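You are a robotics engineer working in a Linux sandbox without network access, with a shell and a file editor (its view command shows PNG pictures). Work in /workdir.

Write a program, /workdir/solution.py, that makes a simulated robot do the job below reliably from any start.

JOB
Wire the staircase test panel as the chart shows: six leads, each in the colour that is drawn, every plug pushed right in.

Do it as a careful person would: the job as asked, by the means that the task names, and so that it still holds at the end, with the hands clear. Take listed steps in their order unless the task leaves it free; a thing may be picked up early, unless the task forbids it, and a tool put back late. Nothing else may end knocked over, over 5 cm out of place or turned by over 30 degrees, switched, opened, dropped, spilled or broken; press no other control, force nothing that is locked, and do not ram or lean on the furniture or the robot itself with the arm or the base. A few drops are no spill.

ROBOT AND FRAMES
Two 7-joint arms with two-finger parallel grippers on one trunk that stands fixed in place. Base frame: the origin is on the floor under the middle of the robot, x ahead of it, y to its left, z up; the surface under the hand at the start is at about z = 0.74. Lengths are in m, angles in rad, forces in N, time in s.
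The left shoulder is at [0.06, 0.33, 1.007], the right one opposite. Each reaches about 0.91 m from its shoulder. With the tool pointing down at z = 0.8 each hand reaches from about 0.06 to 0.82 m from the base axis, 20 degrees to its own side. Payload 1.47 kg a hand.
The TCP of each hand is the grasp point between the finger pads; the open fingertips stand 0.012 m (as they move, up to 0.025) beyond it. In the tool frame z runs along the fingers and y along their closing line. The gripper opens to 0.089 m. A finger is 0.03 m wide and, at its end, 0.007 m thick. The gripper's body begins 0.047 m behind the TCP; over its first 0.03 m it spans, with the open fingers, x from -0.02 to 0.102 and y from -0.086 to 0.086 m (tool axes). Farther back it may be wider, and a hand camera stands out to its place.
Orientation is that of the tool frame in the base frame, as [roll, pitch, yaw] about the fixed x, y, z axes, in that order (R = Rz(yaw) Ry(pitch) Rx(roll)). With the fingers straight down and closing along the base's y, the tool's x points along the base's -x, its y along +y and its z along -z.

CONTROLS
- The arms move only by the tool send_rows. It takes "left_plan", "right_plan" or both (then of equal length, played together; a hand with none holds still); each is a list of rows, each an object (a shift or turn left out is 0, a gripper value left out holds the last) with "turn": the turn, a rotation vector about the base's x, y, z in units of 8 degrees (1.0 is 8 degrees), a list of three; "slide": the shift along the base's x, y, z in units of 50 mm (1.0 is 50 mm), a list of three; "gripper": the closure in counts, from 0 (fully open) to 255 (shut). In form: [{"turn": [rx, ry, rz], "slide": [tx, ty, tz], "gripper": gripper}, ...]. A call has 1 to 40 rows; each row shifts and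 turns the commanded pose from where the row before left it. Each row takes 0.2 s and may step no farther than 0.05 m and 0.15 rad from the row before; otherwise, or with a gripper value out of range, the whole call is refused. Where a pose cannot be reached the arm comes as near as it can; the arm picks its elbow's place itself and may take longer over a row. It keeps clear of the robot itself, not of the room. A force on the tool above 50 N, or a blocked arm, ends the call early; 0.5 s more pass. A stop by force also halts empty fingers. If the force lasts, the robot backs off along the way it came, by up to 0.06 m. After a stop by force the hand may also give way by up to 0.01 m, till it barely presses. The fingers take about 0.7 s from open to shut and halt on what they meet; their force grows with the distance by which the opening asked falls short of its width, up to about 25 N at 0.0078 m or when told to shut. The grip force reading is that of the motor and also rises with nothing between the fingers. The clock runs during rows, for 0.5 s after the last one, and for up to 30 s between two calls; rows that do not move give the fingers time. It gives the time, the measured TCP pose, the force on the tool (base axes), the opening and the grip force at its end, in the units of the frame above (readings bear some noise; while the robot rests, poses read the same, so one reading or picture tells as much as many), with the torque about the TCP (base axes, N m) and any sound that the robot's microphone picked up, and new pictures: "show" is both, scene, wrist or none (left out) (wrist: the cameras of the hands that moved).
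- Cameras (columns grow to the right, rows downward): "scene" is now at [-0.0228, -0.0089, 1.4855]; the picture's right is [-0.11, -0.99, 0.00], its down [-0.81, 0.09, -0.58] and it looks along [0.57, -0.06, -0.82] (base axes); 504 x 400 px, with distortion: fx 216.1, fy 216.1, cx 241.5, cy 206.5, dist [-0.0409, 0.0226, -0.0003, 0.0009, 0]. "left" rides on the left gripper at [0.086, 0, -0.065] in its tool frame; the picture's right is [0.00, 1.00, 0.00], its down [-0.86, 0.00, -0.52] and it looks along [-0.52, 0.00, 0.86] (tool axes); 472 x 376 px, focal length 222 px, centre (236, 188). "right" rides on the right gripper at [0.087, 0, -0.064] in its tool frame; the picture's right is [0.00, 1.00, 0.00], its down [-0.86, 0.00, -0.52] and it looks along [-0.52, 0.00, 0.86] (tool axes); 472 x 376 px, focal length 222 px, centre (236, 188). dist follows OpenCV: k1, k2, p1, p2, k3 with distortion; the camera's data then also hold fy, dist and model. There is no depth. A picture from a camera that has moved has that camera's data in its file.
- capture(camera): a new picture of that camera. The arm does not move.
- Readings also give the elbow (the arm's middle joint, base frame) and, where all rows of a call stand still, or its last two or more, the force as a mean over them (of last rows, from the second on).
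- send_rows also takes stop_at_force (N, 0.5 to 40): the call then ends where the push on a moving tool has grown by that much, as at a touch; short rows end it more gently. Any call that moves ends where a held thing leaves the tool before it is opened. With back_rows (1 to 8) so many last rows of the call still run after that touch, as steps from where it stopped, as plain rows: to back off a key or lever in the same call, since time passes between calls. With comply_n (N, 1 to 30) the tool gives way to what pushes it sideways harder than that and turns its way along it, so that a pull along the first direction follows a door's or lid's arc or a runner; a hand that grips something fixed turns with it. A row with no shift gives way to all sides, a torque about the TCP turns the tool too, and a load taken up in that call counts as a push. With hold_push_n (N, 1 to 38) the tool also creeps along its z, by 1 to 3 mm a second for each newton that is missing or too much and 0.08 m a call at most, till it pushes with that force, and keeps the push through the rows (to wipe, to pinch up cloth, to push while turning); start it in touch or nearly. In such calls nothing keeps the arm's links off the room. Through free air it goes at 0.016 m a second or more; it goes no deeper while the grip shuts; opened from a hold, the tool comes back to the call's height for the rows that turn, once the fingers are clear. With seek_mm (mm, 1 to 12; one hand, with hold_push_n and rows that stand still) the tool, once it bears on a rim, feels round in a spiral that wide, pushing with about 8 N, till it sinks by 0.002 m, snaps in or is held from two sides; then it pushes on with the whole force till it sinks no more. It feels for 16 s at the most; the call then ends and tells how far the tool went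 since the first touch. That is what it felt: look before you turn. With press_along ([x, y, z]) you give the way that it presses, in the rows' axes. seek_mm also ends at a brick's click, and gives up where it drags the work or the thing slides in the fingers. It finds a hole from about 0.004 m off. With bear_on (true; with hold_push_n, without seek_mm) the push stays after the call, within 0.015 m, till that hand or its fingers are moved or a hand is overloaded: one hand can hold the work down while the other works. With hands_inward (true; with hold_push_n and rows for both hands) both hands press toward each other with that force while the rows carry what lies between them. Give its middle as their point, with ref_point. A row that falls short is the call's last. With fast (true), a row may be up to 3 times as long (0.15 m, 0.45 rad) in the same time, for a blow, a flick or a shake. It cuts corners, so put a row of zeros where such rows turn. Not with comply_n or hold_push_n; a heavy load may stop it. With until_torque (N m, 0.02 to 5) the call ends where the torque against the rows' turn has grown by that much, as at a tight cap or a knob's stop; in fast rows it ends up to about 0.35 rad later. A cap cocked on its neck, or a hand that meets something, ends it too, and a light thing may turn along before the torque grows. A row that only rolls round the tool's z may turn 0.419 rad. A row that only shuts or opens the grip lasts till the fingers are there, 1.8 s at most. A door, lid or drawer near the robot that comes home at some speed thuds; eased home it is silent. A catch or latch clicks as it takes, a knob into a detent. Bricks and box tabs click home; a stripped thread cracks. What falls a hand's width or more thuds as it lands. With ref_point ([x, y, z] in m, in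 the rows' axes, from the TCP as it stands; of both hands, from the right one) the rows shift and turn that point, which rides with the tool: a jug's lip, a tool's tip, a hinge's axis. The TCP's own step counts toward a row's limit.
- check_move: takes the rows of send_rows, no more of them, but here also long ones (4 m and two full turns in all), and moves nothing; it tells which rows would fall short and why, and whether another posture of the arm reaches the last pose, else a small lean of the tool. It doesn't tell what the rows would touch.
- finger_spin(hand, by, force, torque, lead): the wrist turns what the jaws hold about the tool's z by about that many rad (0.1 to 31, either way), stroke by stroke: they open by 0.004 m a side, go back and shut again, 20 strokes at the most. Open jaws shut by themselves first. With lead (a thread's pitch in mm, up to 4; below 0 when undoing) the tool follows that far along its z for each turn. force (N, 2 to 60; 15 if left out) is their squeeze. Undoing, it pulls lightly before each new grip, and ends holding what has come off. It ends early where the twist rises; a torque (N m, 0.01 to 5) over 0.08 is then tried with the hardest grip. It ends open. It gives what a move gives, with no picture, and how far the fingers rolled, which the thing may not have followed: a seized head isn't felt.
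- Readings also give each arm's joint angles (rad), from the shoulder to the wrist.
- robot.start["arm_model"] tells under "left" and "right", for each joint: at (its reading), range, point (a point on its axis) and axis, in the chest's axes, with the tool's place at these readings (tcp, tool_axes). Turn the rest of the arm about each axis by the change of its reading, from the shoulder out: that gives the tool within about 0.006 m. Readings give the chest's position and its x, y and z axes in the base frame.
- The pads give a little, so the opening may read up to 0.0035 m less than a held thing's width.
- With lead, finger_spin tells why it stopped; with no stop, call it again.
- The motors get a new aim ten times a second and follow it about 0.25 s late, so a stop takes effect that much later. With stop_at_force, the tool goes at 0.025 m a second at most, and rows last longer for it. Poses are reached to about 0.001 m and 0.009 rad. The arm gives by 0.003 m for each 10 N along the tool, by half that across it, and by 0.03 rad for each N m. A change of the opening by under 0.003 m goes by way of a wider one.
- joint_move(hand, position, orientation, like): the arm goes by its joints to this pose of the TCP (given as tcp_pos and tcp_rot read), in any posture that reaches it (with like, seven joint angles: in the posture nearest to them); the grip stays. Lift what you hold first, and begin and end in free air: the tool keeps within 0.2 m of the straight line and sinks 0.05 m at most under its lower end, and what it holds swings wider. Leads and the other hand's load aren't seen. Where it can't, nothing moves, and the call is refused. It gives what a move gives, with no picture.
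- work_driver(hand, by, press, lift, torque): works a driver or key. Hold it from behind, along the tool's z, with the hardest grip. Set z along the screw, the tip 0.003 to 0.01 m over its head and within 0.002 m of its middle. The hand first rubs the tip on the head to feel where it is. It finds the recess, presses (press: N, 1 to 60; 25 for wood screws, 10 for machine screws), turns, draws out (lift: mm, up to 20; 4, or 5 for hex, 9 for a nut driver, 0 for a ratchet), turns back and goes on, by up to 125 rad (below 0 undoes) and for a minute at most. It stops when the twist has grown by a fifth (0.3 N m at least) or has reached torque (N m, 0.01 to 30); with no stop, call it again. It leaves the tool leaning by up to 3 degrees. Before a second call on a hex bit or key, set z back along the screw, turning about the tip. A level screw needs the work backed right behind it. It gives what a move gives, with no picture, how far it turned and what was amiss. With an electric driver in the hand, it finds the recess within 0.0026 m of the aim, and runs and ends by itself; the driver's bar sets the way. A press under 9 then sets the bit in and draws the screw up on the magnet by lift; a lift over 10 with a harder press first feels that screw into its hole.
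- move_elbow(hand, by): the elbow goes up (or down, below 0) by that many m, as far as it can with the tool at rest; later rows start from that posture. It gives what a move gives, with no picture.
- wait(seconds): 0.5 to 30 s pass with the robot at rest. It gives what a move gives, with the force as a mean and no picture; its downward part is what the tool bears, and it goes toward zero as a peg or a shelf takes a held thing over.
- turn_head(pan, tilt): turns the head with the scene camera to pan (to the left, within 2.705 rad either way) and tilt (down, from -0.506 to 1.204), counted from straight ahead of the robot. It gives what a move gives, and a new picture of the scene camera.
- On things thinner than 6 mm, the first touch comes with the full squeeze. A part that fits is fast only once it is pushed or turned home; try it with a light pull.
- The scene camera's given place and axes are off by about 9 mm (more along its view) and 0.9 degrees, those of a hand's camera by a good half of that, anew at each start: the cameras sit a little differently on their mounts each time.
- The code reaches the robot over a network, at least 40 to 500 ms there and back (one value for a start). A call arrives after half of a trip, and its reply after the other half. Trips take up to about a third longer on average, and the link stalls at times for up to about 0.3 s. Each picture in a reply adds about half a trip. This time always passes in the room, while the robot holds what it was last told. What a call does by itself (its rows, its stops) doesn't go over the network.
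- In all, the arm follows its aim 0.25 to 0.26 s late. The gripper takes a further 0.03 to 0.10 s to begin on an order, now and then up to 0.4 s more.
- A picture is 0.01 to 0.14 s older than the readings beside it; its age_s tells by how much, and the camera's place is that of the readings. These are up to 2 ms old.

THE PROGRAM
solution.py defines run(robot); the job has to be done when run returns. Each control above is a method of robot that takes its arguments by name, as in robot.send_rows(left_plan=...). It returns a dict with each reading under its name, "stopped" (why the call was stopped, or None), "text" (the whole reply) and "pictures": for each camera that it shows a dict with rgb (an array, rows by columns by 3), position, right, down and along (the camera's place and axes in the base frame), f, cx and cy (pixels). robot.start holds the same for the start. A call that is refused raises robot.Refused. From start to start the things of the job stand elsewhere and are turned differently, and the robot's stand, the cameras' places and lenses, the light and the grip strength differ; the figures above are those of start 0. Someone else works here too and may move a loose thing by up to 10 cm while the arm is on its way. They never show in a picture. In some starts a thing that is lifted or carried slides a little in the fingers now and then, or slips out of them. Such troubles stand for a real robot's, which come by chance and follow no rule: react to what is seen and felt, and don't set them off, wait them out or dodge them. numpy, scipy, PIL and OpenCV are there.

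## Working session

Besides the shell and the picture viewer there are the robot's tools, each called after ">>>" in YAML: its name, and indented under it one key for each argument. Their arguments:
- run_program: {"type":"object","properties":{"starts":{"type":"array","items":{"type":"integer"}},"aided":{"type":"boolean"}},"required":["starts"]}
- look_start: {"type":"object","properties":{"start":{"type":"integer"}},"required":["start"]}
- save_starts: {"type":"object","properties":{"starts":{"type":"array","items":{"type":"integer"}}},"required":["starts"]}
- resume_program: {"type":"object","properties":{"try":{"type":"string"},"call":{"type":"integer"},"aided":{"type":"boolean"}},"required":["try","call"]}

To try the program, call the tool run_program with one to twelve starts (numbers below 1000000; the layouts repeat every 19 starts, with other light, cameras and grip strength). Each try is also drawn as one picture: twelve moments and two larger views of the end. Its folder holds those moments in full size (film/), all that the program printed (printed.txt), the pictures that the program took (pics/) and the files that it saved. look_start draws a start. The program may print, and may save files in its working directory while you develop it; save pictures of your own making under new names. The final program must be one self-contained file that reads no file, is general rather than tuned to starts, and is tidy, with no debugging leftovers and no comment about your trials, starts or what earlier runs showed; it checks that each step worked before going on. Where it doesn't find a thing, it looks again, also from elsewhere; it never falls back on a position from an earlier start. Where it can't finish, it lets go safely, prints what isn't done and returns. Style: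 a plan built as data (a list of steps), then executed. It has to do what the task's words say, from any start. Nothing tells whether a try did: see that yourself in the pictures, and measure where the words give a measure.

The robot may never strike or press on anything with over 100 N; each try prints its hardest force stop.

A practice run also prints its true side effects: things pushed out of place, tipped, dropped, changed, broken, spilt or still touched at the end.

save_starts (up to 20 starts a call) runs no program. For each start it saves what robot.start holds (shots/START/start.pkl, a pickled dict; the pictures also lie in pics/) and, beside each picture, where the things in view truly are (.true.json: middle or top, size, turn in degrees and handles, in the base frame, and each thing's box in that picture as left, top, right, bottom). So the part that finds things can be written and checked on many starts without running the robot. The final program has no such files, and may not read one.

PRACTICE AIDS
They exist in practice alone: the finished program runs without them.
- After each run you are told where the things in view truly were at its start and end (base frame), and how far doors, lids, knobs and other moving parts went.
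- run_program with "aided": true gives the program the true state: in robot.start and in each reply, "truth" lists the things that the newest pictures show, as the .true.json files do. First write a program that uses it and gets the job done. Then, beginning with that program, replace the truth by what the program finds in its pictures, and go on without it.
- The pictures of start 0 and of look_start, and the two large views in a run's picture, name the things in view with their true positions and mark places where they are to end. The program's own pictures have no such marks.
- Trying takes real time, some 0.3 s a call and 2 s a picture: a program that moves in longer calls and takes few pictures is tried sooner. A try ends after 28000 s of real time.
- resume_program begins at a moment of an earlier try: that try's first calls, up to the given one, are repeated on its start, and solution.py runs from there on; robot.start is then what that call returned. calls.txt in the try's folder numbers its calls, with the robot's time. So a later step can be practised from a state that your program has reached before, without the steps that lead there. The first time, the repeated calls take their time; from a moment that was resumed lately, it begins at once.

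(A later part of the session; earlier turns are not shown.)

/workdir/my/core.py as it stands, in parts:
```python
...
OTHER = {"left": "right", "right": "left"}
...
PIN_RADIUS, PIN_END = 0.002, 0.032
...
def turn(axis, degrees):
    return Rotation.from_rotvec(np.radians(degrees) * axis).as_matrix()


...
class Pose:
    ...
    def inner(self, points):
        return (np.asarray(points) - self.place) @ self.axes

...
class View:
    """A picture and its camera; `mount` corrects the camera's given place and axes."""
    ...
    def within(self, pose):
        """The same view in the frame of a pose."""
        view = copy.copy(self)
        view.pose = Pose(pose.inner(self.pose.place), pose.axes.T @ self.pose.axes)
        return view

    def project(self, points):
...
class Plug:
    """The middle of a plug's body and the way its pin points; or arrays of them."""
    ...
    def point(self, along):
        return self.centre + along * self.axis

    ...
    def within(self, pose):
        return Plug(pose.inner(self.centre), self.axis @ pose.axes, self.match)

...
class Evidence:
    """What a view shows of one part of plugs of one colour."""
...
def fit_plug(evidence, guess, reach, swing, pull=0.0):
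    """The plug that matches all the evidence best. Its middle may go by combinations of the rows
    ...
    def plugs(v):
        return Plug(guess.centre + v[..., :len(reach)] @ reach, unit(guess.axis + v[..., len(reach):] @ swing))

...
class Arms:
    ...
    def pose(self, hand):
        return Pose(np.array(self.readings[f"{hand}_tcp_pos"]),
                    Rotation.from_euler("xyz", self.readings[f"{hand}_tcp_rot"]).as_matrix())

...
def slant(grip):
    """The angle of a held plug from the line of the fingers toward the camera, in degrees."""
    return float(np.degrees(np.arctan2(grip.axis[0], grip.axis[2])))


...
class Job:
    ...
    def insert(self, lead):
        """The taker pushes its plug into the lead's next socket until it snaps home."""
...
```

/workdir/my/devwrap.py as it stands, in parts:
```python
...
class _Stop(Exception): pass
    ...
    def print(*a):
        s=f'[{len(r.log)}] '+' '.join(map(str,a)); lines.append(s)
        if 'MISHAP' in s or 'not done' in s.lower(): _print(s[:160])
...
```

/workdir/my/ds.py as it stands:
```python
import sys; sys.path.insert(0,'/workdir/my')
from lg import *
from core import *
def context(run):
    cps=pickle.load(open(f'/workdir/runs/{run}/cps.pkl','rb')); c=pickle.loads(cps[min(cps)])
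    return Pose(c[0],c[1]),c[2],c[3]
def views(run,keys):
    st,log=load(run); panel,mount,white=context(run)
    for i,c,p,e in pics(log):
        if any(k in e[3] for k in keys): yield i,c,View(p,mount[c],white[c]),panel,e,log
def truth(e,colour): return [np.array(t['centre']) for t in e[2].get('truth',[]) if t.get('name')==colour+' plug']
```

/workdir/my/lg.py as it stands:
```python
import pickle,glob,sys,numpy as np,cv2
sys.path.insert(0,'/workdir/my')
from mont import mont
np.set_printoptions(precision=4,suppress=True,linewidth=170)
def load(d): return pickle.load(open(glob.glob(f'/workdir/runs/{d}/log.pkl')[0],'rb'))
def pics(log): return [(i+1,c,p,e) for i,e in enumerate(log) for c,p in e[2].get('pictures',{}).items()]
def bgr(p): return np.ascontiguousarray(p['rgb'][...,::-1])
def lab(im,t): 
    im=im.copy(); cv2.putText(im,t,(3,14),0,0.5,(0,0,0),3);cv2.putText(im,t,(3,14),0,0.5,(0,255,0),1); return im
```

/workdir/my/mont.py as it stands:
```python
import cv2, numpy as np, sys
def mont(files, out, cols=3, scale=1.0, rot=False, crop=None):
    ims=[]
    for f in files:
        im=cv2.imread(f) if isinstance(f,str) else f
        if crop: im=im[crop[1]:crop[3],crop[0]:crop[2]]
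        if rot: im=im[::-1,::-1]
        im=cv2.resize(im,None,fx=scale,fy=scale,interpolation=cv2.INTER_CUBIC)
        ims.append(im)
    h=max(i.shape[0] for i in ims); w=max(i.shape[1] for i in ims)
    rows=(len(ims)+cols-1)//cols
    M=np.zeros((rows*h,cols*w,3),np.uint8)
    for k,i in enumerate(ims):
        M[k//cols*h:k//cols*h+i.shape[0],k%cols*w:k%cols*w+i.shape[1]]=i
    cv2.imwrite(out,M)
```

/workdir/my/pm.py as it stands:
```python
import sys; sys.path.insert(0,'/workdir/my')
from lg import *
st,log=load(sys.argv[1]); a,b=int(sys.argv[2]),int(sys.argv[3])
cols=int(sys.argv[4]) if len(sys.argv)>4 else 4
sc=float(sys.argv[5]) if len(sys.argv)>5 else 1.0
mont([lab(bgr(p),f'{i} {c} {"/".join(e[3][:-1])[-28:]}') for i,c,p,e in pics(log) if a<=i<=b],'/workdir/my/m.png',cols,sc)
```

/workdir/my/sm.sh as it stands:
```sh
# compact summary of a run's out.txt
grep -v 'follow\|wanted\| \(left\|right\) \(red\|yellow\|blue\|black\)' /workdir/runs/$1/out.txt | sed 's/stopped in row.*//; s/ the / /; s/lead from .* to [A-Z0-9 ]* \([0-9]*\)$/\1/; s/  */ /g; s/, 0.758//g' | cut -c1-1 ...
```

```bash
cd /workdir && sh my/sm.sh 016_start6 | sed -n '5,$p' | grep -v '^\[3[4-9]' | cut -c1-210; echo; python3 - <<'E'
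import sys; sys.path.insert(0,'my')
from lg import *
for run in ('016_start6','016_start4','016_start24'):
    st,log=load(run)
    print(run,[(i+1,r['heard'],'/'.join(s[:2])) for i,(n,k,r,s) in enumerate(log) if r.get('heard') and r['heard']!='snap'],[(i+1,'/'.join(s[:2])) for i,(n,k,r,s) in enumerate(log) if r.get('stopped') and 'hold_push_n' not in k and 'pinch' not in s])
E
python3 my/pm.py 016_start6 186 240 4 0.75
```

```text
[19] find_leads None 41 | [('the yellow lead from UP 1 to DOWN 1', 'left'), ('the yellow lead from DOWN 2 to UP 2', 'right'), ('the
[22] pick yellow 42 | locate [([0.402, 0.097], 0, 0.84), ([0.347, 0.131], 0, 0.83)]
[28] hand_over yellow 56 | measure left [-1.4 0. 2.6] 0.5 0.89
[40] insert yellow 76 | measure right [-0.6 0. -1.3] 0.3 0.45 | push [ 1.2 1.9 -17. ] [-0.4, -1.3, 0.5] snap
[49] hand_over yellow 107 | measure left [ 1.1 0. -3.3] 14.4 0.9
[56] insert yellow 117 | measure right [-1.1 0. -1.4] 3.0 0.65 | push [ -0.2 0.6 -15.8] [0.0, 0.0, 0.0] snap
[64] pick yellow 136 | locate [([0.402, -0.474], 1, 0.85), ([0.348, -0.441], 0, 0.82)]
[69] hand_over yellow 144 | measure right [-1.6 0. 0.5] -0.5 0.88
[77] pick yellow 155 | locate [([0.397, -0.474], 55, 0.82)]
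[82] insert yellow 165 | measure left [-1.2 0. -1.3] 1.0 0.57 | push [ -0.3 -0.5 -16.2] [0.6, 0.4, 0.4] snap
[92] hand_over yellow 187 | measure right [ 0.4 0. -0. ] -0.7 0.81
[99] insert yellow 197 | measure left [-0.3 0. -2.2] -1.0 0.53 | push [ 0.2 1.2 -16.4] [-0.6, 0.2, -0.4] snap
[108] pick red 224 | locate [([0.402, 0.23], 0, 0.87), ([0.347, 0.264], 0, 0.84)]
[113] hand_over red 232 | measure left [-1.6 0. 0.8] -0.2 0.81
[121] pick red 243 | locate [([0.339, 0.261], -48, 0.85)]
[126] insert red 253 | measure right [-0.8 0. -2.3] -0.9 0.42 | push [ -0. 0.8 -15.7] [0.6, -0.1, 0.7] snap
[136] hand_over red 275 | measure left [-0.9 0. -0.2] 1.1 0.84
[144] insert red 286 | measure right [-0.8 0. -2.5] -0.4 0.61 | push [ 0.9 0.5 -15.4] [0.0, 0.7, -0.2] snap
[152] pick red 305 | locate [([0.402, -0.41], 0, 0.88), ([0.348, -0.377], 0, 0.85)]
[157] hand_over red 313 | measure right [-1.2 0. 0.2] -0.8 0.92
[165] pick red 325 | locate [([0.398, -0.41], 46, 0.86)]
[170] insert red 335 | measure left [ 0.2 0. -2.1] -1.6 0.57 | push [ 0.3 0.3 -16.1] [0.3, -0.3, 1.6] snap
[181] hand_over red 361 | measure right [-0.6 0. 0.3] -0.5 0.88
[188] insert red 370 | measure left [-2.4 0. -0.8] 13.8 0.53 | push [-3.5 -4.4 -4.3] [3.3, -1.6, 5.8] None None | push [ 7.5 -3.8 -24.5] [1.2, 1.4, 26.0] None None | MISHAP insert plug did not go home in L
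[199] insert red 404 | measure left [-10.2 0. -4.5] 11.3 0.35 | push [ 4.3 5.3 -15.9] [-5.0, 1.5, 7.7] None None | push [ 4.7 5.2 -16. ] [-2.3, 0.5, 26.5] None None | MISHAP insert plug did not go home in L
[210] insert red 438 | measure left [ 0.5 0. -0.8] -8.3 0.36 | push [ 3.5 5.3 -16.3] [-3.5, 0.6, 7.3] None None | push [ 3.7 5.2 -16.5] [-4.5, 1.4, 28.5] None None | MISHAP insert plug did not go home in L
[225] pick red 483 | locate [([0.379, 0.019, 0.798], 6, 0.84)]
[230] hand_over red 489 | measure right [ 0.1 0. -0.5] -0.1 0.89
[237] insert red 499 | measure left [-1. 0. -2.] 5.2 0.56 | push [ 1.1 -0.8 -11.5] [-1.4, 0.4, 0.9] None | push [ 1.5 -0.5 -21.5] [-1.8, 1.8, 24.7] snap None
[247] pick black 522 | locate [([0.402, -0.344], -1, 0.8), ([0.348, -0.31], 0, 0.79)]
[252] hand_over black 532 | measure right [-2.6 0. 0. ] -1.5 0.48
[259] pick black 542 | locate [([0.4, -0.344], 30, 0.74)]
[264] insert black 552 | measure left [ 0.3 0. -3. ] -3.3 0.41 | push [ 0. 0.1 -15.9] [1.7, -1.0, -0.3] snap
[273] hand_over black 574 | measure right [-0.7 0. 0.8] 1.9 0.86
[280] insert black 584 | measure left [-0.3 0. -1.9] -2.8 0.55 | push [ 0.5 0.2 -16.1] [0.8, 0.6, 0.4] snap
[288] pick blue 603 | locate [([0.402, 0.164], -1, 0.85), ([0.347, 0.198], 0, 0.83)]
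[293] hand_over blue 610 | measure left [-0.7 0. 1. ] -1.6 0.59
[300] pick blue 620 | locate [([0.335, 0.195], -55, 0.77)]
[305] insert blue 629 | measure right [-1.3 0. -1.9] -0.8 0.49 | push [ 0.5 0.3 -15.7] [-0.6, 0.3, 0.3] snap
[315] hand_over blue 654 | measure left [-1. 0. -3.1] 13.9 0.9
[322] insert blue 663 | measure right [-1. 0. -2.] 1.8 0.48 | push [ 0.5 0.5 -15.9] [0.2, -0.1, 0.5] snap
[330] inspect None 682 | inspect UP 1 (np.float64(6.0), np.float64(0.66)) | inspect DOWN 1 (np.float64(0.0), np.float64(0.7)) | inspect DOWN 2 (np.float64(0.0), np.float64(0.7)) | inspect UP 2 (np.float64(0.0),
[334] unplug yellow 690
[339] insert yellow 710 | SHORT time_s: 713.4 | [0.368, -0.0613, 0.9465] | [2.625, 0.284, 1.244] | [1.0, -0.4, -0.5] | [-0.01, -0.01, 0.02] | 0.0884 | 0.0 | angles: [2.407, -0.97, -1.304, 2.398, -1.511, 0.972, 

016_start6 [(339, 'pop', 'unplug/move'), (345, 'pop', 'recover/send'), (353, 'thud', 'recover/let_go')] []
016_start4 [] []
016_start24 [] []
```

View /workdir/my/m.png

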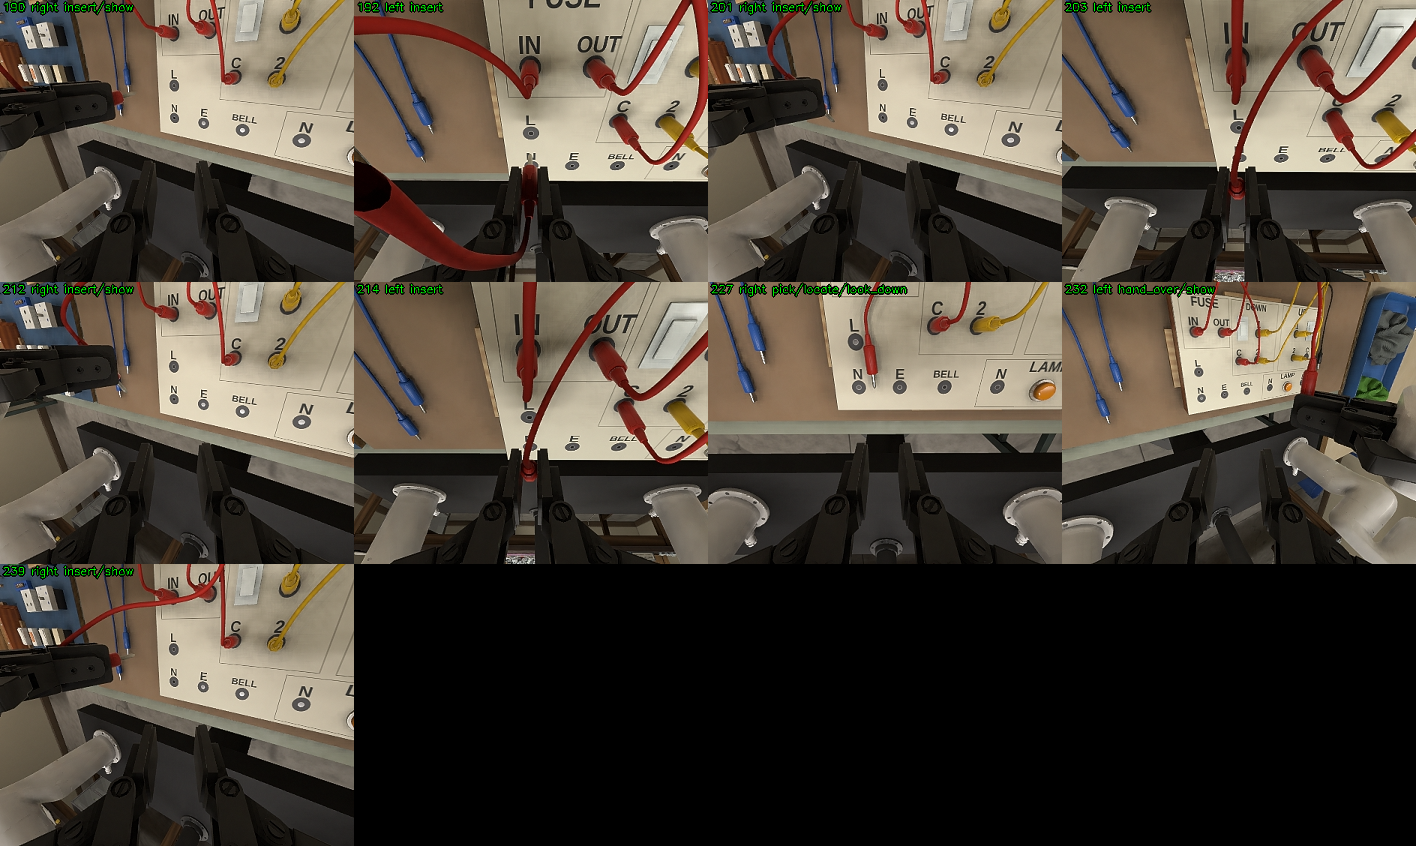

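```bash
cd /workdir && grep -A4 'L [0-9]*$' runs/016_start24/out.txt | grep measure | head -4; cat > my/mk.py <<'E'
# collect in-hand samples
from ds import *
out=[]
for run in sys.argv[1:]:
    st,log=load(run); panel,mount,white=context(run); cps=pickle.load(open(f'/workdir/runs/{run}/cps.pkl','rb')); ks=sorted(cps)
    for a,b in zip(ks,ks[1:]+[len(log)]):
        caps=[i for i in range(a,b) if log[i][0]=='capture']
        if not caps or log[caps[0]][3][0] not in('insert','hand_over'): continue
        act=log[caps[0]][3][0]; L=[l for l in pickle.loads(cps[a])[5] if l['held']][0]
        hand=L['giver'] if act=='hand_over' else OTHER[L['giver']]; V=[]; T=[]
        for i in caps:
            r=log[i-1][2]; pose=Pose(np.array(r[hand+'_tcp_pos']),Rotation.from_euler('xyz',r[hand+'_tcp_rot']).as_matrix())
            (c,p),=log[i][2]['pictures'].items(); v=View(p,mount[c],white[c]).within(pose); V.append((p,white[c],v.pose.place,v.pose.axes))
            for t in log[i][2].get('truth',[]):
                if t['name']==L['colour']+' plug' and np.linalg.norm(pose.inner(t['centre'])-L['held'][hand][0])<0.03:
                    T.append((pose.inner(t['centre']),t['tilt'],t['yaw'],t['foot_top_z'],pose.axes))
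        out.append(dict(run=run,call=caps[-1]+1,act=act,colour=L['colour'],hand=hand,guess=L['held'][hand],views=V,truth=T))
pickle.dump(out,open('/workdir/my/inhand.pkl','wb')); print(len(out),sum(bool(o['truth']) for o in out))
E
cat > my/ov.py <<'E'
from ds import *
S=pickle.load(open('/workdir/my/inhand.pkl','rb'))
def V(s):
    o=[]
    for p,w,a,b in s['views']: v=View(p,white=w); v.pose=Pose(a,b); o.append(v)
    return o
def crop(v,plugs,text,R=32,k=5):
    c=v.project(plugs[0].point(0.018)).round().astype(int); im=cv2.getRectSubPix(bgr(v.picture),(2*R+1,2*R+1),tuple(map(float,c)))
    im=cv2.resize(im,None,fx=k,fy=k,interpolation=cv2.INTER_CUBIC)
    for p,col in zip(plugs,((255,255,0),(0,255,0),(255,0,255))):
        for a in (-0.026,-0.015,0.015,0.032): cv2.circle(im,tuple(((v.project(p.point(a))-c+R+0.5)*k).astype(int).tolist()),2,col,-1)
    return lab(im,text)
E
export OMP_NUM_THREADS=1 OPENBLAS_NUM_THREADS=1; cd my; python3 mk.py 008_start0 010_start3 012_start7 013_start7 015_start7 016_start4 016_start6 016_start24; python3 - <<'E'
from ov import *
ims=[]
for s in S:
    if (s['run'],s['call']) in (('016_start6',192),('016_start6',203),('016_start6',239),('016_start24',199),('016_start24',210),('016_start6',45)):
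        g=Plug(*s['guess']); vs=V(s)
        f=fit_plug([Evidence(v,s['colour'],'front') for v in vs],g,[0.006*X,0.006*Z],0.3*np.cross(Y,g.axis),pull=0.04)
        print(s['run'],s['call'],'guess',(g.point(.0035)*1e3).round(1),round(slant(g)),'fit',(f.point(.0035)*1e3).round(1),round(slant(f)),[( (t[0]*1e3).round(1),t[1]) for t in s['truth']])
        ims+=[crop(v,[g,f],str(s['call'])) for v in vs]
mont(ims,'m.png',4,1)
E
```

```text
[165] measure right [-1.8  0.   1.4] -0.6 0.88
[181] measure left [-1.5  0.  -2.7] 0.9 0.56
[189] measure right [0.  0.  0.2] 2.2 0.88
[198] measure left [-2.7  0.  -1.6] 11.5 0.49
140 120
016_start6 45 guess [-0.2  0.  28.5] 4 fit [-0.8  0.  27.2] 4 [(array([-0.6, -0.3, 27.8]), 20), (array([-0.1, -0.2, 27.9]), 0)]
016_start6 192 guess [-0.6  0.  27.1] 8 fit [-2.2  0.  26.1] 22 [(array([-0.8, -0.1, 25.7]), 21), (array([-0.3,  0.3, 26.1]), 0)]
016_start6 203 guess [-2.2  0.  26.1] 22 fit [-11.7   0.   21.2] 33 [(array([-4.5,  0.3, 19.7]), 57), (array([-5.1, -0.1, 20.3]), 70)]
016_start24 210 guess [-1.   0.  25.3] 20 fit [ 2.1  0.  24.8] 30 [(array([-2.9, -0.3, 20.2]), 59), (array([-3.2, -0.4, 20.4]), 73)]
```

View /workdir/my/m.png

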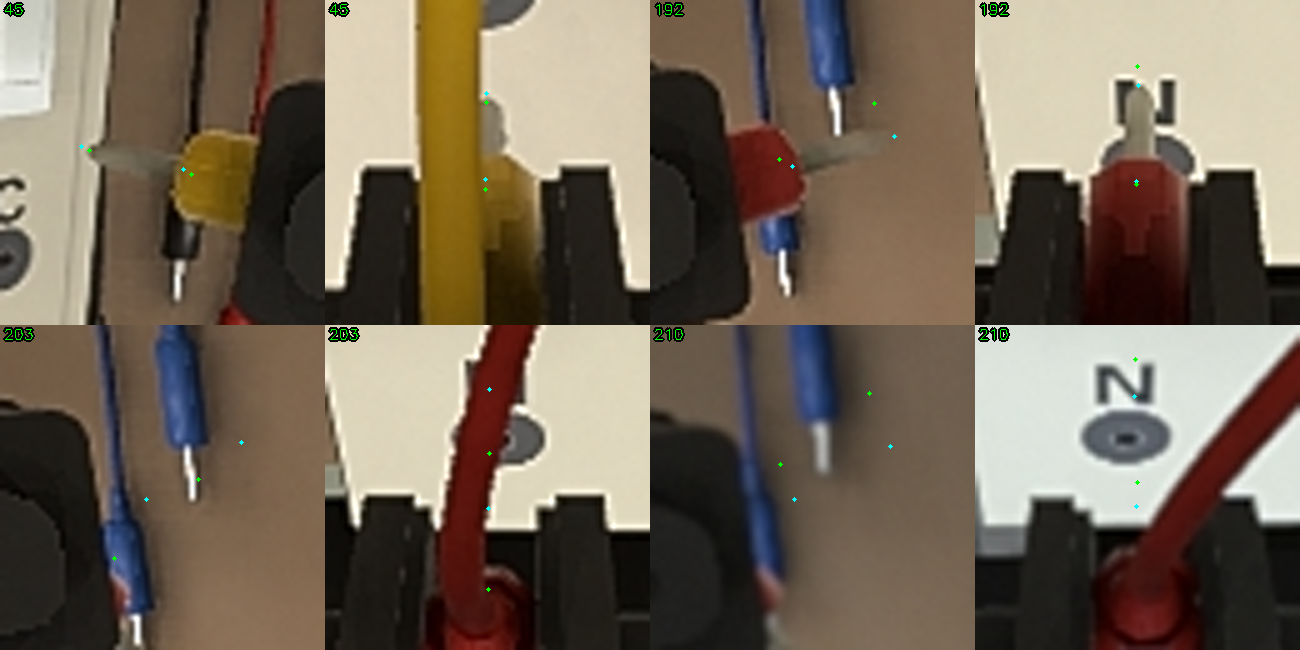

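```bash
cd /workdir/my && cat >> ov.py <<'E'
def true_plug(s):
    if len(s['truth'])<len(s['views']): return None
    g=Plug(*s['guess']); best=None
    for a in np.arange(-80,80,0.5):
        ax=turn(Y,a)@g.axis; c=sum((np.degrees(np.arccos(abs((t[4]@ax)[2])))-min(t[1],180-t[1]))**2 for t in s['truth'])+0.002*a*a
        if best is None or c<best[0]: best=(c,ax)
    return Plug(np.mean([t[0] for t in s['truth']],0)*[1,0,1]-0.0035*best[1],best[1])
E
cat > t15.py <<'E'
from ov import *
for act in ('insert','hand_over'):
  R=[]
  for s in S:
    if s['act']!=act: continue
    t=true_plug(s)
    if t is None: continue
    g=Plug(*s['guess']); vs=V(s)
    f=fit_plug([Evidence(v,s['colour'],'front' if act=='insert' else 'rear') for v in vs],g,[0.006*X,0.006*Z],0.3*np.cross(Y,g.axis),pull=0.04)
    k=PIN_END if act=='insert' else -0.007
    if act=='hand_over' and abs(slant(f)-slant(t))>abs(slant(f)-(180-slant(t))): t=Plug(t.centre,t.axis*[1,1,-1])
    R.append([*((g.point(k)-t.point(k))*1e3)[::2],slant(g)-slant(t),*((f.point(k)-t.point(k))*1e3)[::2],slant(f)-slant(t),f.match,s['call']])
  R=np.array(R); print(act,len(R)); print(np.percentile(R[:,:7],[0,10,50,90,100],axis=0).round(1))
  print(R[np.argsort(-np.abs(R[:,3]))[:8]].round(1))
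E
export OMP_NUM_THREADS=1 OPENBLAS_NUM_THREADS=1; timeout 500 python3 t15.py
```

```text
insert 58
[[ -2.   -2.7  -6.5  -5.8  -1.8 -11.    0.2]
 [ -0.3   0.5  -0.6  -0.7  -1.5  -0.3   0.4]
 [  0.5   1.2   1.    0.3  -0.7   1.8   0.5]
 [  2.5   2.2   4.    3.5  -0.2   9.6   0.6]
 [ 36.5  16.5  80.   43.3  16.1  87.8   0.6]]
[[ 35.5  16.2  76.5  43.3  13.6  86.9   0.2 210. ]
 [ 36.   16.5  77.   41.7  16.1  85.4   0.2 221. ]
 [ 36.5  15.9  76.5  31.9   8.4  87.8   0.3 203. ]
 [ 28.8   5.8  80.   25.2   7.3  71.7   0.4 214. ]
 [ -2.    0.6  -6.5  -5.8  -1.1 -11.    0.5 277. ]
 [ -0.1   1.2   0.    5.   -1.6  13.8   0.5 192. ]
 [  0.5   1.4   0.    4.1  -1.8  11.5   0.5 198. ]
 [ -0.6   1.4  -0.5   3.2  -1.6   8.7   0.5 249. ]]
hand_over 61
[[ -2.7  -3.2 -15.5  -2.7  -5.6  -3.4   0.4]
 [ -1.5  -2.2  -1.5  -2.1  -4.8  -1.5   0.5]
 [ -0.2  -0.9   0.   -1.2   0.   -0.    0.8]
 [  1.4   0.5  14.5  -0.5   0.5  28.9   0.9]
 [  2.2   5.4  17.    0.3   1.2  34.3   0.9]]
[[ -1.1  -0.1   0.   -2.7   0.5  -0.2   0.4  79. ]
 [ -2.3  -0.3  15.   -2.5  -5.6  30.5   0.8 331. ]
 [ -0.1  -1.5   0.   -2.4   0.2  -0.1   0.9  72. ]
 [  1.9  -0.9  -1.   -2.4   0.5  -3.4   0.5 206. ]
 [ -0.2   0.6   0.   -2.3   0.2   0.2   0.8 188. ]
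 [  1.4  -1.6   3.5  -2.2   0.3   0.3   0.5   8. ]
 [ -1.1  -0.9   0.   -2.1   0.5   0.    0.8  94. ]
 [  0.    0.2  -1.   -2.   -0.5  -1.2   0.8 240. ]]
```

```bash
cd /workdir && wc -l src/*.py && cat src/a_head.py src/e_arms.py
```

```text
   98 src/a_head.py
  133 src/b_panel.py
   72 src/c_chart.py
  199 src/d_plug.py
  164 src/e_arms.py
  621 src/f_job.py
 1287 total
"""Wire the staircase test panel as its chart shows.

The hand cameras are calibrated on the panel's sockets and the chart is read. Each lead is then
worked with both hands: the nearer hand (the giver) lifts a plug off the mat and passes it to the
other (the taker), which holds it from behind and pushes it into its socket. The plan is a list of
steps; when a step does not work out, the rest of the plan is made anew from the state of the leads.
"""
import copy
import itertools
from dataclasses import dataclass, field

import cv2
import numpy as np
from scipy.optimize import least_squares
from scipy.spatial.transform import Rotation

HANDS = ("left", "right")
SIDE = {"left": 1.0, "right": -1.0}
OTHER = {"left": "right", "right": "left"}
X, Y, Z = np.eye(3)

# The panel, in its own frame: origin in the middle of its face, x to the back, y to the left.
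SOCKETS = {
    "N": (-0.070, 0.140), "E": (-0.070, 0.090), "BELL": (-0.070, 0.035), "L": (-0.020, 0.140),
    "FUSE IN": (0.045, 0.140), "FUSE OUT": (0.045, 0.090),
    "DOWN C": (-0.005, 0.055), "DOWN 1": (0.045, 0.010), "DOWN 2": (-0.005, 0.010),
    "UP C": (-0.005, -0.140), "UP 1": (0.045, -0.095), "UP 2": (-0.005, -0.095),
    "LAMP N": (-0.070, -0.030), "LAMP L": (-0.070, -0.140),
}
LAYOUT = np.array([(x, y, 0.0) for x, y in SOCKETS.values()])
SOCKET_RADIUS = 0.0083
PANEL_HALF = np.array([0.100, 0.170])
PANEL_HEIGHT = 0.0395
ROUGH_FACE_LEVEL = 0.79
FITTINGS = [(-0.070, -0.085), (0.050, -0.137), (0.050, 0.049)]  # the lamp and the two switches
MAT_MIDDLE, MAT_HALF = np.array([0.025, 0.0]), np.array([0.16, 0.44])

# A plug, measured along its axis from the middle of its body.
BODY_RADIUS, BODY_HALF = 0.006, 0.015
PIN_RADIUS, PIN_END = 0.002, 0.032
SLEEVE_END, CABLE_RADIUS = -0.026, 0.002
PICK_POINT = 0.0195

# The gripper, in the tool frame.
FULL_OPENING, PICK_OPENING, PASS_OPENING = 0.089, 0.022, 0.032
PLUG_OPENINGS = (0.009, 0.0145)
FINGERTIP, FINGER_HALF = 0.0238, 0.015
CAMERA = np.array([0.086, 0.0, -0.065])
CAMERA_TILT = 31.0

# The arm.
SHOULDER = np.array([0.06, 0.33, 1.007])
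WRIST_BEHIND, WRIST_ASIDE, WRIST_REACH = 0.247, 0.076, 0.615


class Mishap(Exception):
    """A step did not work out."""


# ---------------------------------------------------------------- geometry

def unit(v):
    return v / np.maximum(np.linalg.norm(v, axis=-1, keepdims=True), 1e-9)


def turn(axis, degrees):
    return Rotation.from_rotvec(np.radians(degrees) * axis).as_matrix()


def bearing(v):
    return float(np.degrees(np.arctan2(v[1], v[0])))


def tool_axes(facing, lean=0.0):
    """The tool pointing down with its camera toward the bearing `facing`, the wrist leaning
    toward the camera's side by `lean` degrees."""
    return turn(Z, facing) @ turn(Y, lean) @ np.diag([1.0, -1.0, -1.0])


@dataclass
class Pose:
    place: np.ndarray
    axes: np.ndarray

    @classmethod
    def putting(cls, point, at, axes):
        """The pose with these axes whose own `point` lies at `at`."""
        return cls(at - axes @ point, axes)

    def outer(self, points):
        return np.asarray(points) @ self.axes.T + self.place

    def inner(self, points):
        return (np.asarray(points) - self.place) @ self.axes

    def shifted(self, by):
        return Pose(self.place + by, self.axes)



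# ---------------------------------------------------------------- the arms

class Arms:
    """Moves the hands to poses and keeps their newest readings."""

    def __init__(self, robot):
        self.robot = robot
        self.readings = dict(robot.start)
        self.sounds = ""
        self.aim = {hand: self.pose(hand) for hand in HANDS}
        self.mount = {hand: np.zeros(6) for hand in HANDS}
        self.white = {hand: np.ones(3) for hand in HANDS}

    def pose(self, hand):
        return Pose(np.array(self.readings[f"{hand}_tcp_pos"]),
                    Rotation.from_euler("xyz", self.readings[f"{hand}_tcp_rot"]).as_matrix())

    def opening(self, hand):
        return self.readings[f"{hand}_grip_width"]

    def note(self, reply):
        self.readings = reply
        self.sounds += reply.get("heard") or ""

    def is_at(self, hand, goal, distance, angle):
        pose = self.pose(hand)
        return (np.linalg.norm(pose.place - goal.place) < distance
                and Rotation.from_matrix(pose.axes @ goal.axes.T).magnitude() < angle)

    def send(self, rows, **options):
        """Play rows for one hand or both. Gives the reason if they were stopped."""
        stopped = None
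        for first in range(0, len(next(iter(rows.values()))), 40):
            plans = {f"{hand}_plan": plan[first:first + 40] for hand, plan in rows.items()}
            self.note(self.robot.send_rows(**plans, **options))
            stopped = self.readings["stopped"]
            if stopped:
                break
        for hand in rows:
            if stopped or not self.is_at(hand, self.aim[hand], 0.003, 0.015):
                self.aim[hand] = self.pose(hand)
        return stopped

    def move(self, *legs, pace=0.048, openings=None, rest=0, **options):
        """Go through the legs, each a pose for one hand or both, by `pace` a row."""
        rows = {hand: [] for leg in legs for hand in leg}
        for leg in legs:
            ways = {hand: (goal.place - self.aim[hand].place,
                           Rotation.from_matrix(goal.axes @ self.aim[hand].axes.T).as_rotvec())
                    for hand, goal in leg.items()}
            count = int(max(max(np.linalg.norm(slide) / pace, np.linalg.norm(twist) / 0.145)
                            for slide, twist in ways.values()) + 0.999)
            for hand in rows:
                slide, twist = ways.get(hand, np.zeros((2, 3)))
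                rows[hand] += [{"slide": (slide / count / 0.05).tolist(),
                                "turn": (np.degrees(twist) / count / 8).tolist()} for _ in range(count)]
            self.aim.update(leg)
        rows = {hand: plan + [{} for _ in range(rest)] or [{}] for hand, plan in rows.items()}
        for hand, opening in (openings or {}).items():
            rows[hand][0]["gripper"] = closure(opening)
        return self.send(rows, **options)

    def settle(self, hand, goal, within):
        """Take up what a move in free air fell short by."""
        for _ in range(2):
            if np.linalg.norm(goal.place - self.pose(hand).place) > within:
                self.aim[hand] = self.pose(hand)
                self.move({hand: goal})

    def ease(self, hand):
        """Rows let the elbow wander. Bring it upright again before a joint runs into its end."""
        angles, goal = self.readings[f"{hand}_joint angles"], self.aim[hand]
        if abs(angles[2]) < 0.7 and angles[5] > 0:
            return
        heading = -SIDE[hand] * np.radians(bearing(goal.outer(-WRIST_BEHIND * Z) - SHOULDER * [1, SIDE[hand], 1]))
        try:
            self.note(self.robot.joint_move(hand=hand, position=goal.place.tolist(),
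                                            orientation=Rotation.from_matrix(goal.axes).as_euler("xyz").tolist(),
                                            like=[heading, 0.2, 0.0, angles[3], 0.0, 1.0, heading]))
        except self.robot.Refused as refusal:
            print('REFUSED', refusal)
            self.note(self.robot.move_elbow(hand=hand, by=0.1))

    def grip(self, hand, opening):
        self.send({hand: [{"gripper": closure(opening)}]})

    def look(self, hand):
        return View(self.robot.capture(camera=hand)["pictures"][hand], self.mount[hand], self.white[hand])


def closure(opening):
    return int(round(255 * (1 - opening / FULL_OPENING)))


def viewpoint(target, distance, facing, lean):
    """The pose of a hand whose camera looks at the target from this distance."""
    axes = tool_axes(facing, lean)
    along = axes @ turn(Y, -CAMERA_TILT) @ Z
    return Pose.putting(CAMERA, target - distance * along, axes)


def overhead(hand, place):
    """The pose of an upright hand whose camera has a place in the free part of its picture."""
    return rolled(hand, CAMERA, place + [0.045, 0.0, 0.20], 0, -4)


def in_reach(hand, pose, stretch=0.0):
    """Whether the arm's wrist stays well within its reach from the shoulder."""
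    shoulder = pose.inner(SHOULDER * [1, SIDE[hand], 1])
    return np.hypot(shoulder[2] + WRIST_BEHIND, np.hypot(*shoulder[:2]) - WRIST_ASIDE) < WRIST_REACH + stretch


def rolled(hand, point, at, roll, lean=0.0):
    """The pose that puts a point of the hand at a place, with the camera to the back of the bench
    and the wrist rolled to the arm's own side by `roll` degrees, or more if its reach needs it."""
    for angle in np.arange(roll, 81, 3):
        pose = Pose.putting(point, at, turn(X, -SIDE[hand] * angle) @ tool_axes(0, lean))
        if in_reach(hand, pose):
            break
    return pose


def slant(grip):
    """The angle of a held plug from the line of the fingers toward the camera, in degrees."""
    return float(np.degrees(np.arctan2(grip.axis[0], grip.axis[2])))


def picking(plug):
    """The grip on a lying plug and the pose of the hand that takes it."""
    way = 1 if plug.axis[0] < 0.3 else -1
    return ACROSS[way], Pose.putting(ACROSS[way].centre, plug.centre, tool_axes(bearing(-way * plug.axis)))


def upright(hand, socket, lean):
    """The axes of a hand over a socket: facing the back, or the arm's own side if its reach needs it."""
    for facing in SIDE[hand] * np.arange(0, 91, 15):
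        if in_reach(hand, Pose.putting(ALONG.point(PIN_END), socket + 0.02 * Z, tool_axes(facing, 10))):
            break
    return tool_axes(facing, np.clip(lean, -10, 16))


def passing(giver, grip, at):
    """The pose of either hand as a plug is passed: its pin points down and to the giver's side."""
    way = 1 if slant(grip) > 45 else -1
    return Pose.putting(grip.centre, at, tool_axes(way * SIDE[giver] * 90, slant(grip) - way * 50))


def taking_grip(offered):
    """How to hold a plug that the other hand offers: as deep as that hand's fingers leave room for."""
    edge = FINGERTIP * Z + np.linspace(-FINGER_HALF, FINGER_HALF, 31)[:, None] * X
    for short, angle in itertools.product(np.arange(0, 0.0125, 0.001), (8, 4, 12, 0, 16)):
        axis = turn(Y, angle) @ Z
        grip = Plug(ALONG.centre + short * axis, axis)
        tips = passing("left", offered, 0 * Z).inner(passing("left", grip, 0 * Z).outer(edge))
        gaps = np.maximum([np.abs(tips[:, 0]) - FINGER_HALF, tips[:, 2] - FINGERTIP], 0)
        if np.hypot(*gaps).min() > 0.0028:
            return grip
    return None


def on_level(place, level):
    return np.array([place[0], place[1], level])
```

```bash
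cd /workdir && cat src/d_plug.py
```

```text
# ---------------------------------------------------------------- finding plugs

@dataclass
class Plug:
    """The middle of a plug's body and the way its pin points; or arrays of them."""
    centre: np.ndarray
    axis: np.ndarray
    match: float = 0.0

    def point(self, along):
        return self.centre + along * self.axis

    def distance(self, place):
        """From a place to the plug's axis."""
        return np.linalg.norm(place - self.point(np.clip((place - self.centre) @ self.axis, SLEEVE_END, PIN_END)))

    def within(self, pose):
        return Plug(pose.inner(self.centre), self.axis @ pose.axes, self.match)

    def out_of(self, pose):
        return Plug(pose.outer(self.centre), self.axis @ pose.axes.T, self.match)


def outline_table():
    """Points of a plug's outline: (along, across, depth on the rim, outward along, outward across)."""
    rows = [(along, side * radius, 0, 0, side) for side in (-1, 1)
            for along, radius in [(a, BODY_RADIUS) for a in np.linspace(-0.012, 0.013, 7)]
            + [(-0.020, 0.003), (-0.024, 0.0025)]]
    for end, acrosses in ((1, (-0.0045, -0.003, -0.0025, 0, 0.0025, 0.003, 0.0045)), (-1, (-0.0048, 0.0048) * 2)):
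        rows += [(end * BODY_HALF, a, end * np.sqrt(BODY_RADIUS ** 2 - a ** 2), end, 0) for a in acrosses]
    return np.array(rows)


OUTLINE = outline_table()
PIN_STATIONS = PIN_END + np.array([-0.011, -0.008, -0.005, -0.0025, 0.002])

# The parts of a plug that may be in view: their outline, and the pin's share in the match.
PARTS = {
    "whole": (OUTLINE, 0.2),
    "body": (OUTLINE, 0.0),
    "front": (OUTLINE[OUTLINE[:, 0] > 0.003], 0.3),
    "rear": (OUTLINE[OUTLINE[:, 0] < 0], 0.0),
}


class Evidence:
    """What a view shows of one part of plugs of one colour."""

    def __init__(self, view, colour, part="whole"):
        self.view = view
        self.outline, self.pin_share = PARTS[part]
        rgb = view.rgb
        self.like = likeness(rgb, colour)
        self.strength = -1.6 * np.log(rgb[..., 0] + 12) if colour == "black" else self.like
        self.shade = np.log(rgb + 25)

    def relief(self, width):
        """From 0 to 1, how much things narrower than so many pixels stand out."""
        return np.tanh(cv2.morphologyEx(self.strength, cv2.MORPH_TOPHAT, np.ones((width, width), np.uint8)))

    def match(self, plugs, spreads):
        """For each plug of an array, how well its outline lies on edges `spreads` pixels wide."""
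        view = self.view
        centre, axis = plugs.centre[:, None], plugs.axis[:, None]
        ray = centre - view.pose.place
        pixel = np.linalg.norm(ray, axis=-1, keepdims=True) / view.focal[0]
        across = unit(np.cross(ray, axis))
        ahead = unit(np.cross(across, ray))
        rim = np.cross(across, axis) * np.sign((ray * axis).sum(-1, keepdims=True))
        a, b, c, d, e = self.outline.T[:, :, None]
        points, outward = centre + a * axis + b * across + c * rim, (d * ahead + e * across) * pixel
        body = 0
        for spread in spreads:
            inside, outside = points - spread * outward, points + spread * outward
            step = np.nan_to_num(view.sample(self.strength, inside) - view.sample(self.strength, outside))
            body = body + np.clip(step, -0.3, 1) * np.sqrt(view.sample(self.like, inside, 0.0))
        pin = centre + PIN_STATIONS[:, None] * axis
        beside = [view.sample(self.shade, pin + side * (PIN_RADIUS + 1.3 * pixel) * across, 0.0) for side in (-1, 1)]
        on = [view.sample(self.shade, pin + side * 0.6 * PIN_RADIUS * across, 0.0) for side in (-1, 0, 1)]
        contrast = np.min([np.mean([np.abs(o - s).max(-1) for o in on], 0) for s in beside], 0)
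        pin_match = np.tanh(3 * contrast) @ [0.2, 0.2, 0.3, 0.3, -0.3]
        return (1 - self.pin_share) * body.mean(1) / len(spreads) + self.pin_share * pin_match

    def resemblance(self, plug):
        """How well the picture follows the shape of a plug's body and of its tail, whatever the
        contrast and the sharpness."""
        along, across = np.meshgrid(np.arange(-0.030, 0.0245, 0.001), np.arange(-0.011, 0.0115, 0.001))
        radius = np.select([along > BODY_HALF, along > -BODY_HALF], [0, BODY_RADIUS], 0.003)
        shape = cv2.GaussianBlur((np.abs(across) < 1.02 * radius).astype(float), (0, 0), 1.0)
        side = unit(np.cross(plug.centre - self.view.pose.place, plug.axis))
        points = plug.point(along[..., None]) + across[..., None] * side
        seen = self.view.sample(self.strength, points)
        if np.isnan(seen).any() or np.average(self.view.sample(self.like, points), weights=shape ** 4) < 0.45:
            return 0.0
        seen = np.clip(seen, *np.percentile(seen, [30, 80]))
        return min(float(unit(shape[part] - shape[part].mean()) @ unit(seen[part] - seen[part].mean()))
                   for part in (along > -0.022, along < -0.019))


def fit_plug(evidence, guess, reach, swing, pull=0.0):
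    """The plug that matches all the evidence best. Its middle may go by combinations of the rows
    of `reach`, its axis by those of `swing`; `pull` is the price of going that far from the guess."""
    reach, swing = np.reshape(reach, (-1, 3)), np.reshape(swing, (-1, 3))
    count = len(reach) + len(swing)

    def plugs(v):
        return Plug(guess.centre + v[..., :len(reach)] @ reach, unit(guess.axis + v[..., len(reach):] @ swing))

    random = np.random.default_rng(0)
    pool = random.normal(size=(1500, count)) * random.uniform(0, 0.8, size=(1500, 1))
    for size in 0.3 * 0.7 ** np.arange(9):
        spreads = (1.5, 3.0) if size > 0.15 else (0.8, 2.0)
        match = np.mean([item.match(plugs(pool), spreads) for item in evidence], 0)
        order = np.argsort(pull * np.linalg.norm(pool, axis=1) - match)[:20]
        best = pool[order]
        pool = np.r_[best, np.repeat(best, 15, 0) + size * random.normal(size=(300, count))]
    found = plugs(best[0])
    found.match = float(match[order[0]])
    return found


def standing_plug(evidence, seated):
    """The plug in a socket at the height where it is seen best, or None if none is seen."""
    centres = seated.centre + np.arange(0, 0.017, 0.0005)[:, None] * Z
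    trials = Plug(centres, np.broadcast_to(seated.axis, centres.shape))
    match = np.max([item.match(trials, (0.8, 2.0)) for item in evidence], 0)
    return Plug(centres[match.argmax()], seated.axis, match.max()) if match.max() > 0.28 else None


def cable_map(view, colours):
    """From 0 to 1, how much each pixel looks like a cable of one of these colours."""
    return np.max([item.relief(11) * item.like for item in (Evidence(view, colour) for colour in colours)], 0)


def under_fingers(view, image, plugs, acrosses):
    """An image's values along the fingers that pick each of some lying plugs, so far to its side."""
    along, across = (grid.reshape(-1, 1) for grid in np.meshgrid(np.arange(0.002, 0.038, 0.002), acrosses))
    centre, axis = np.reshape(plugs.centre, (-1, 1, 3)), np.reshape(plugs.axis, (-1, 1, 3))
    return view.sample(image, centre + along * axis + across * np.cross(Z, axis), 0.0)


def lies_clear(view, cables, plugs, radius=BODY_RADIUS):
    """For each of some lying plugs, whether no cable lies where the fingers come down."""
    acrosses = np.arange(radius + 0.004, 0.019, 0.002)
    return np.percentile(under_fingers(view, cables, plugs, np.r_[acrosses, -acrosses]), 98, axis=1) < 0.5


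def resting_level(panel, place):
    """The height of the surface under a place: the panel's face or the mat."""
    return panel.place[2] - (0 if (np.abs(panel.inner(place)[:2]) < PANEL_HALF).all() else PANEL_HEIGHT)


def lying_plugs(evidence, panel):
    """The plugs that lie on the mat or the panel, the clearest first."""
    view = evidence.view
    bulk = cv2.GaussianBlur(evidence.relief(31) * evidence.like, (0, 0), 3.5)
    peaks = ((bulk > 0.38) & (bulk >= cv2.dilate(bulk, disc(7)) - 0.002)).astype(np.uint8)
    pixels = cv2.connectedComponentsWithStats(peaks)[3][1:]
    yaws, alongs, acrosses = (g.reshape(-1, 1) for g in np.meshgrid(
        np.radians(np.arange(0, 360, 12)), np.linspace(-0.012, 0.012, 9), np.linspace(-0.003, 0.003, 5)))
    axes = np.cos(yaws) * X + np.sin(yaws) * Y
    found = []
    for pixel in pixels:
        level = resting_level(panel, view.on_level(pixel, panel.place[2] + BODY_RADIUS))
        place = view.on_level(pixel, level + BODY_RADIUS)
        on_own_fingers = pixel[1] > 208 and abs(pixel[0] - view.centre[0]) < 1.4 * (pixel[1] - 175)
        if on_own_fingers or (np.abs(panel.inner(place)[:2] - MAT_MIDDLE) > MAT_HALF).any():
            continue
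        trials = Plug(place + alongs * axes + acrosses * np.cross(Z, axes), axes)
        match = evidence.match(trials, (1.5, 3.0))
        if match.max() > 0.25:
            guess = Plug(trials.centre[match.argmax()], axes[match.argmax()])
            plug = fit_plug([evidence], guess, [0.003 * X, 0.003 * Y], 0.2 * np.cross(Z, guess.axis))
            resemblance = evidence.resemblance(plug)
            plug.match = (plug.match + resemblance) / 2
            if min(plug.match, resemblance) > 0.5:
                found.append(plug)
    plugs = []
    for plug in sorted(found, key=lambda plug: -plug.match):
        if all(plug.distance(other.centre) > 0.008 for other in plugs):
            plugs.append(plug)
    return plugs


def free_stretches(view, colour, cables, panel):
    """Straight stretches of cable under the camera that lie clear, each as a plug picked there."""
    own = cable_map(view, [colour])
    smooth = cv2.GaussianBlur(own, (0, 0), 2)
    stretches = []
    for pixel in np.argwhere((smooth > 0.4) & (smooth >= cv2.dilate(smooth, disc(3)) - 0.01))[::3, ::-1]:
        level = resting_level(panel, view.on_level(pixel, panel.place[2]))
        place = view.on_level(pixel, level + BODY_RADIUS)
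        axes = np.array([turn(Z, yaw) @ X for yaw in range(90, 270, 6)])
        trials = Plug(place - PICK_POINT * axes, axes)
        cover = under_fingers(view, own, trials, [0.0]).mean(1) * lies_clear(view, cables, trials, CABLE_RADIUS)
        if cover.max() > 0.55 and np.linalg.norm((place - view.pose.place)[:2]) < 0.1:
            stretches.append(Plug(trials.centre[cover.argmax()], axes[cover.argmax()]))
    return stretches
```

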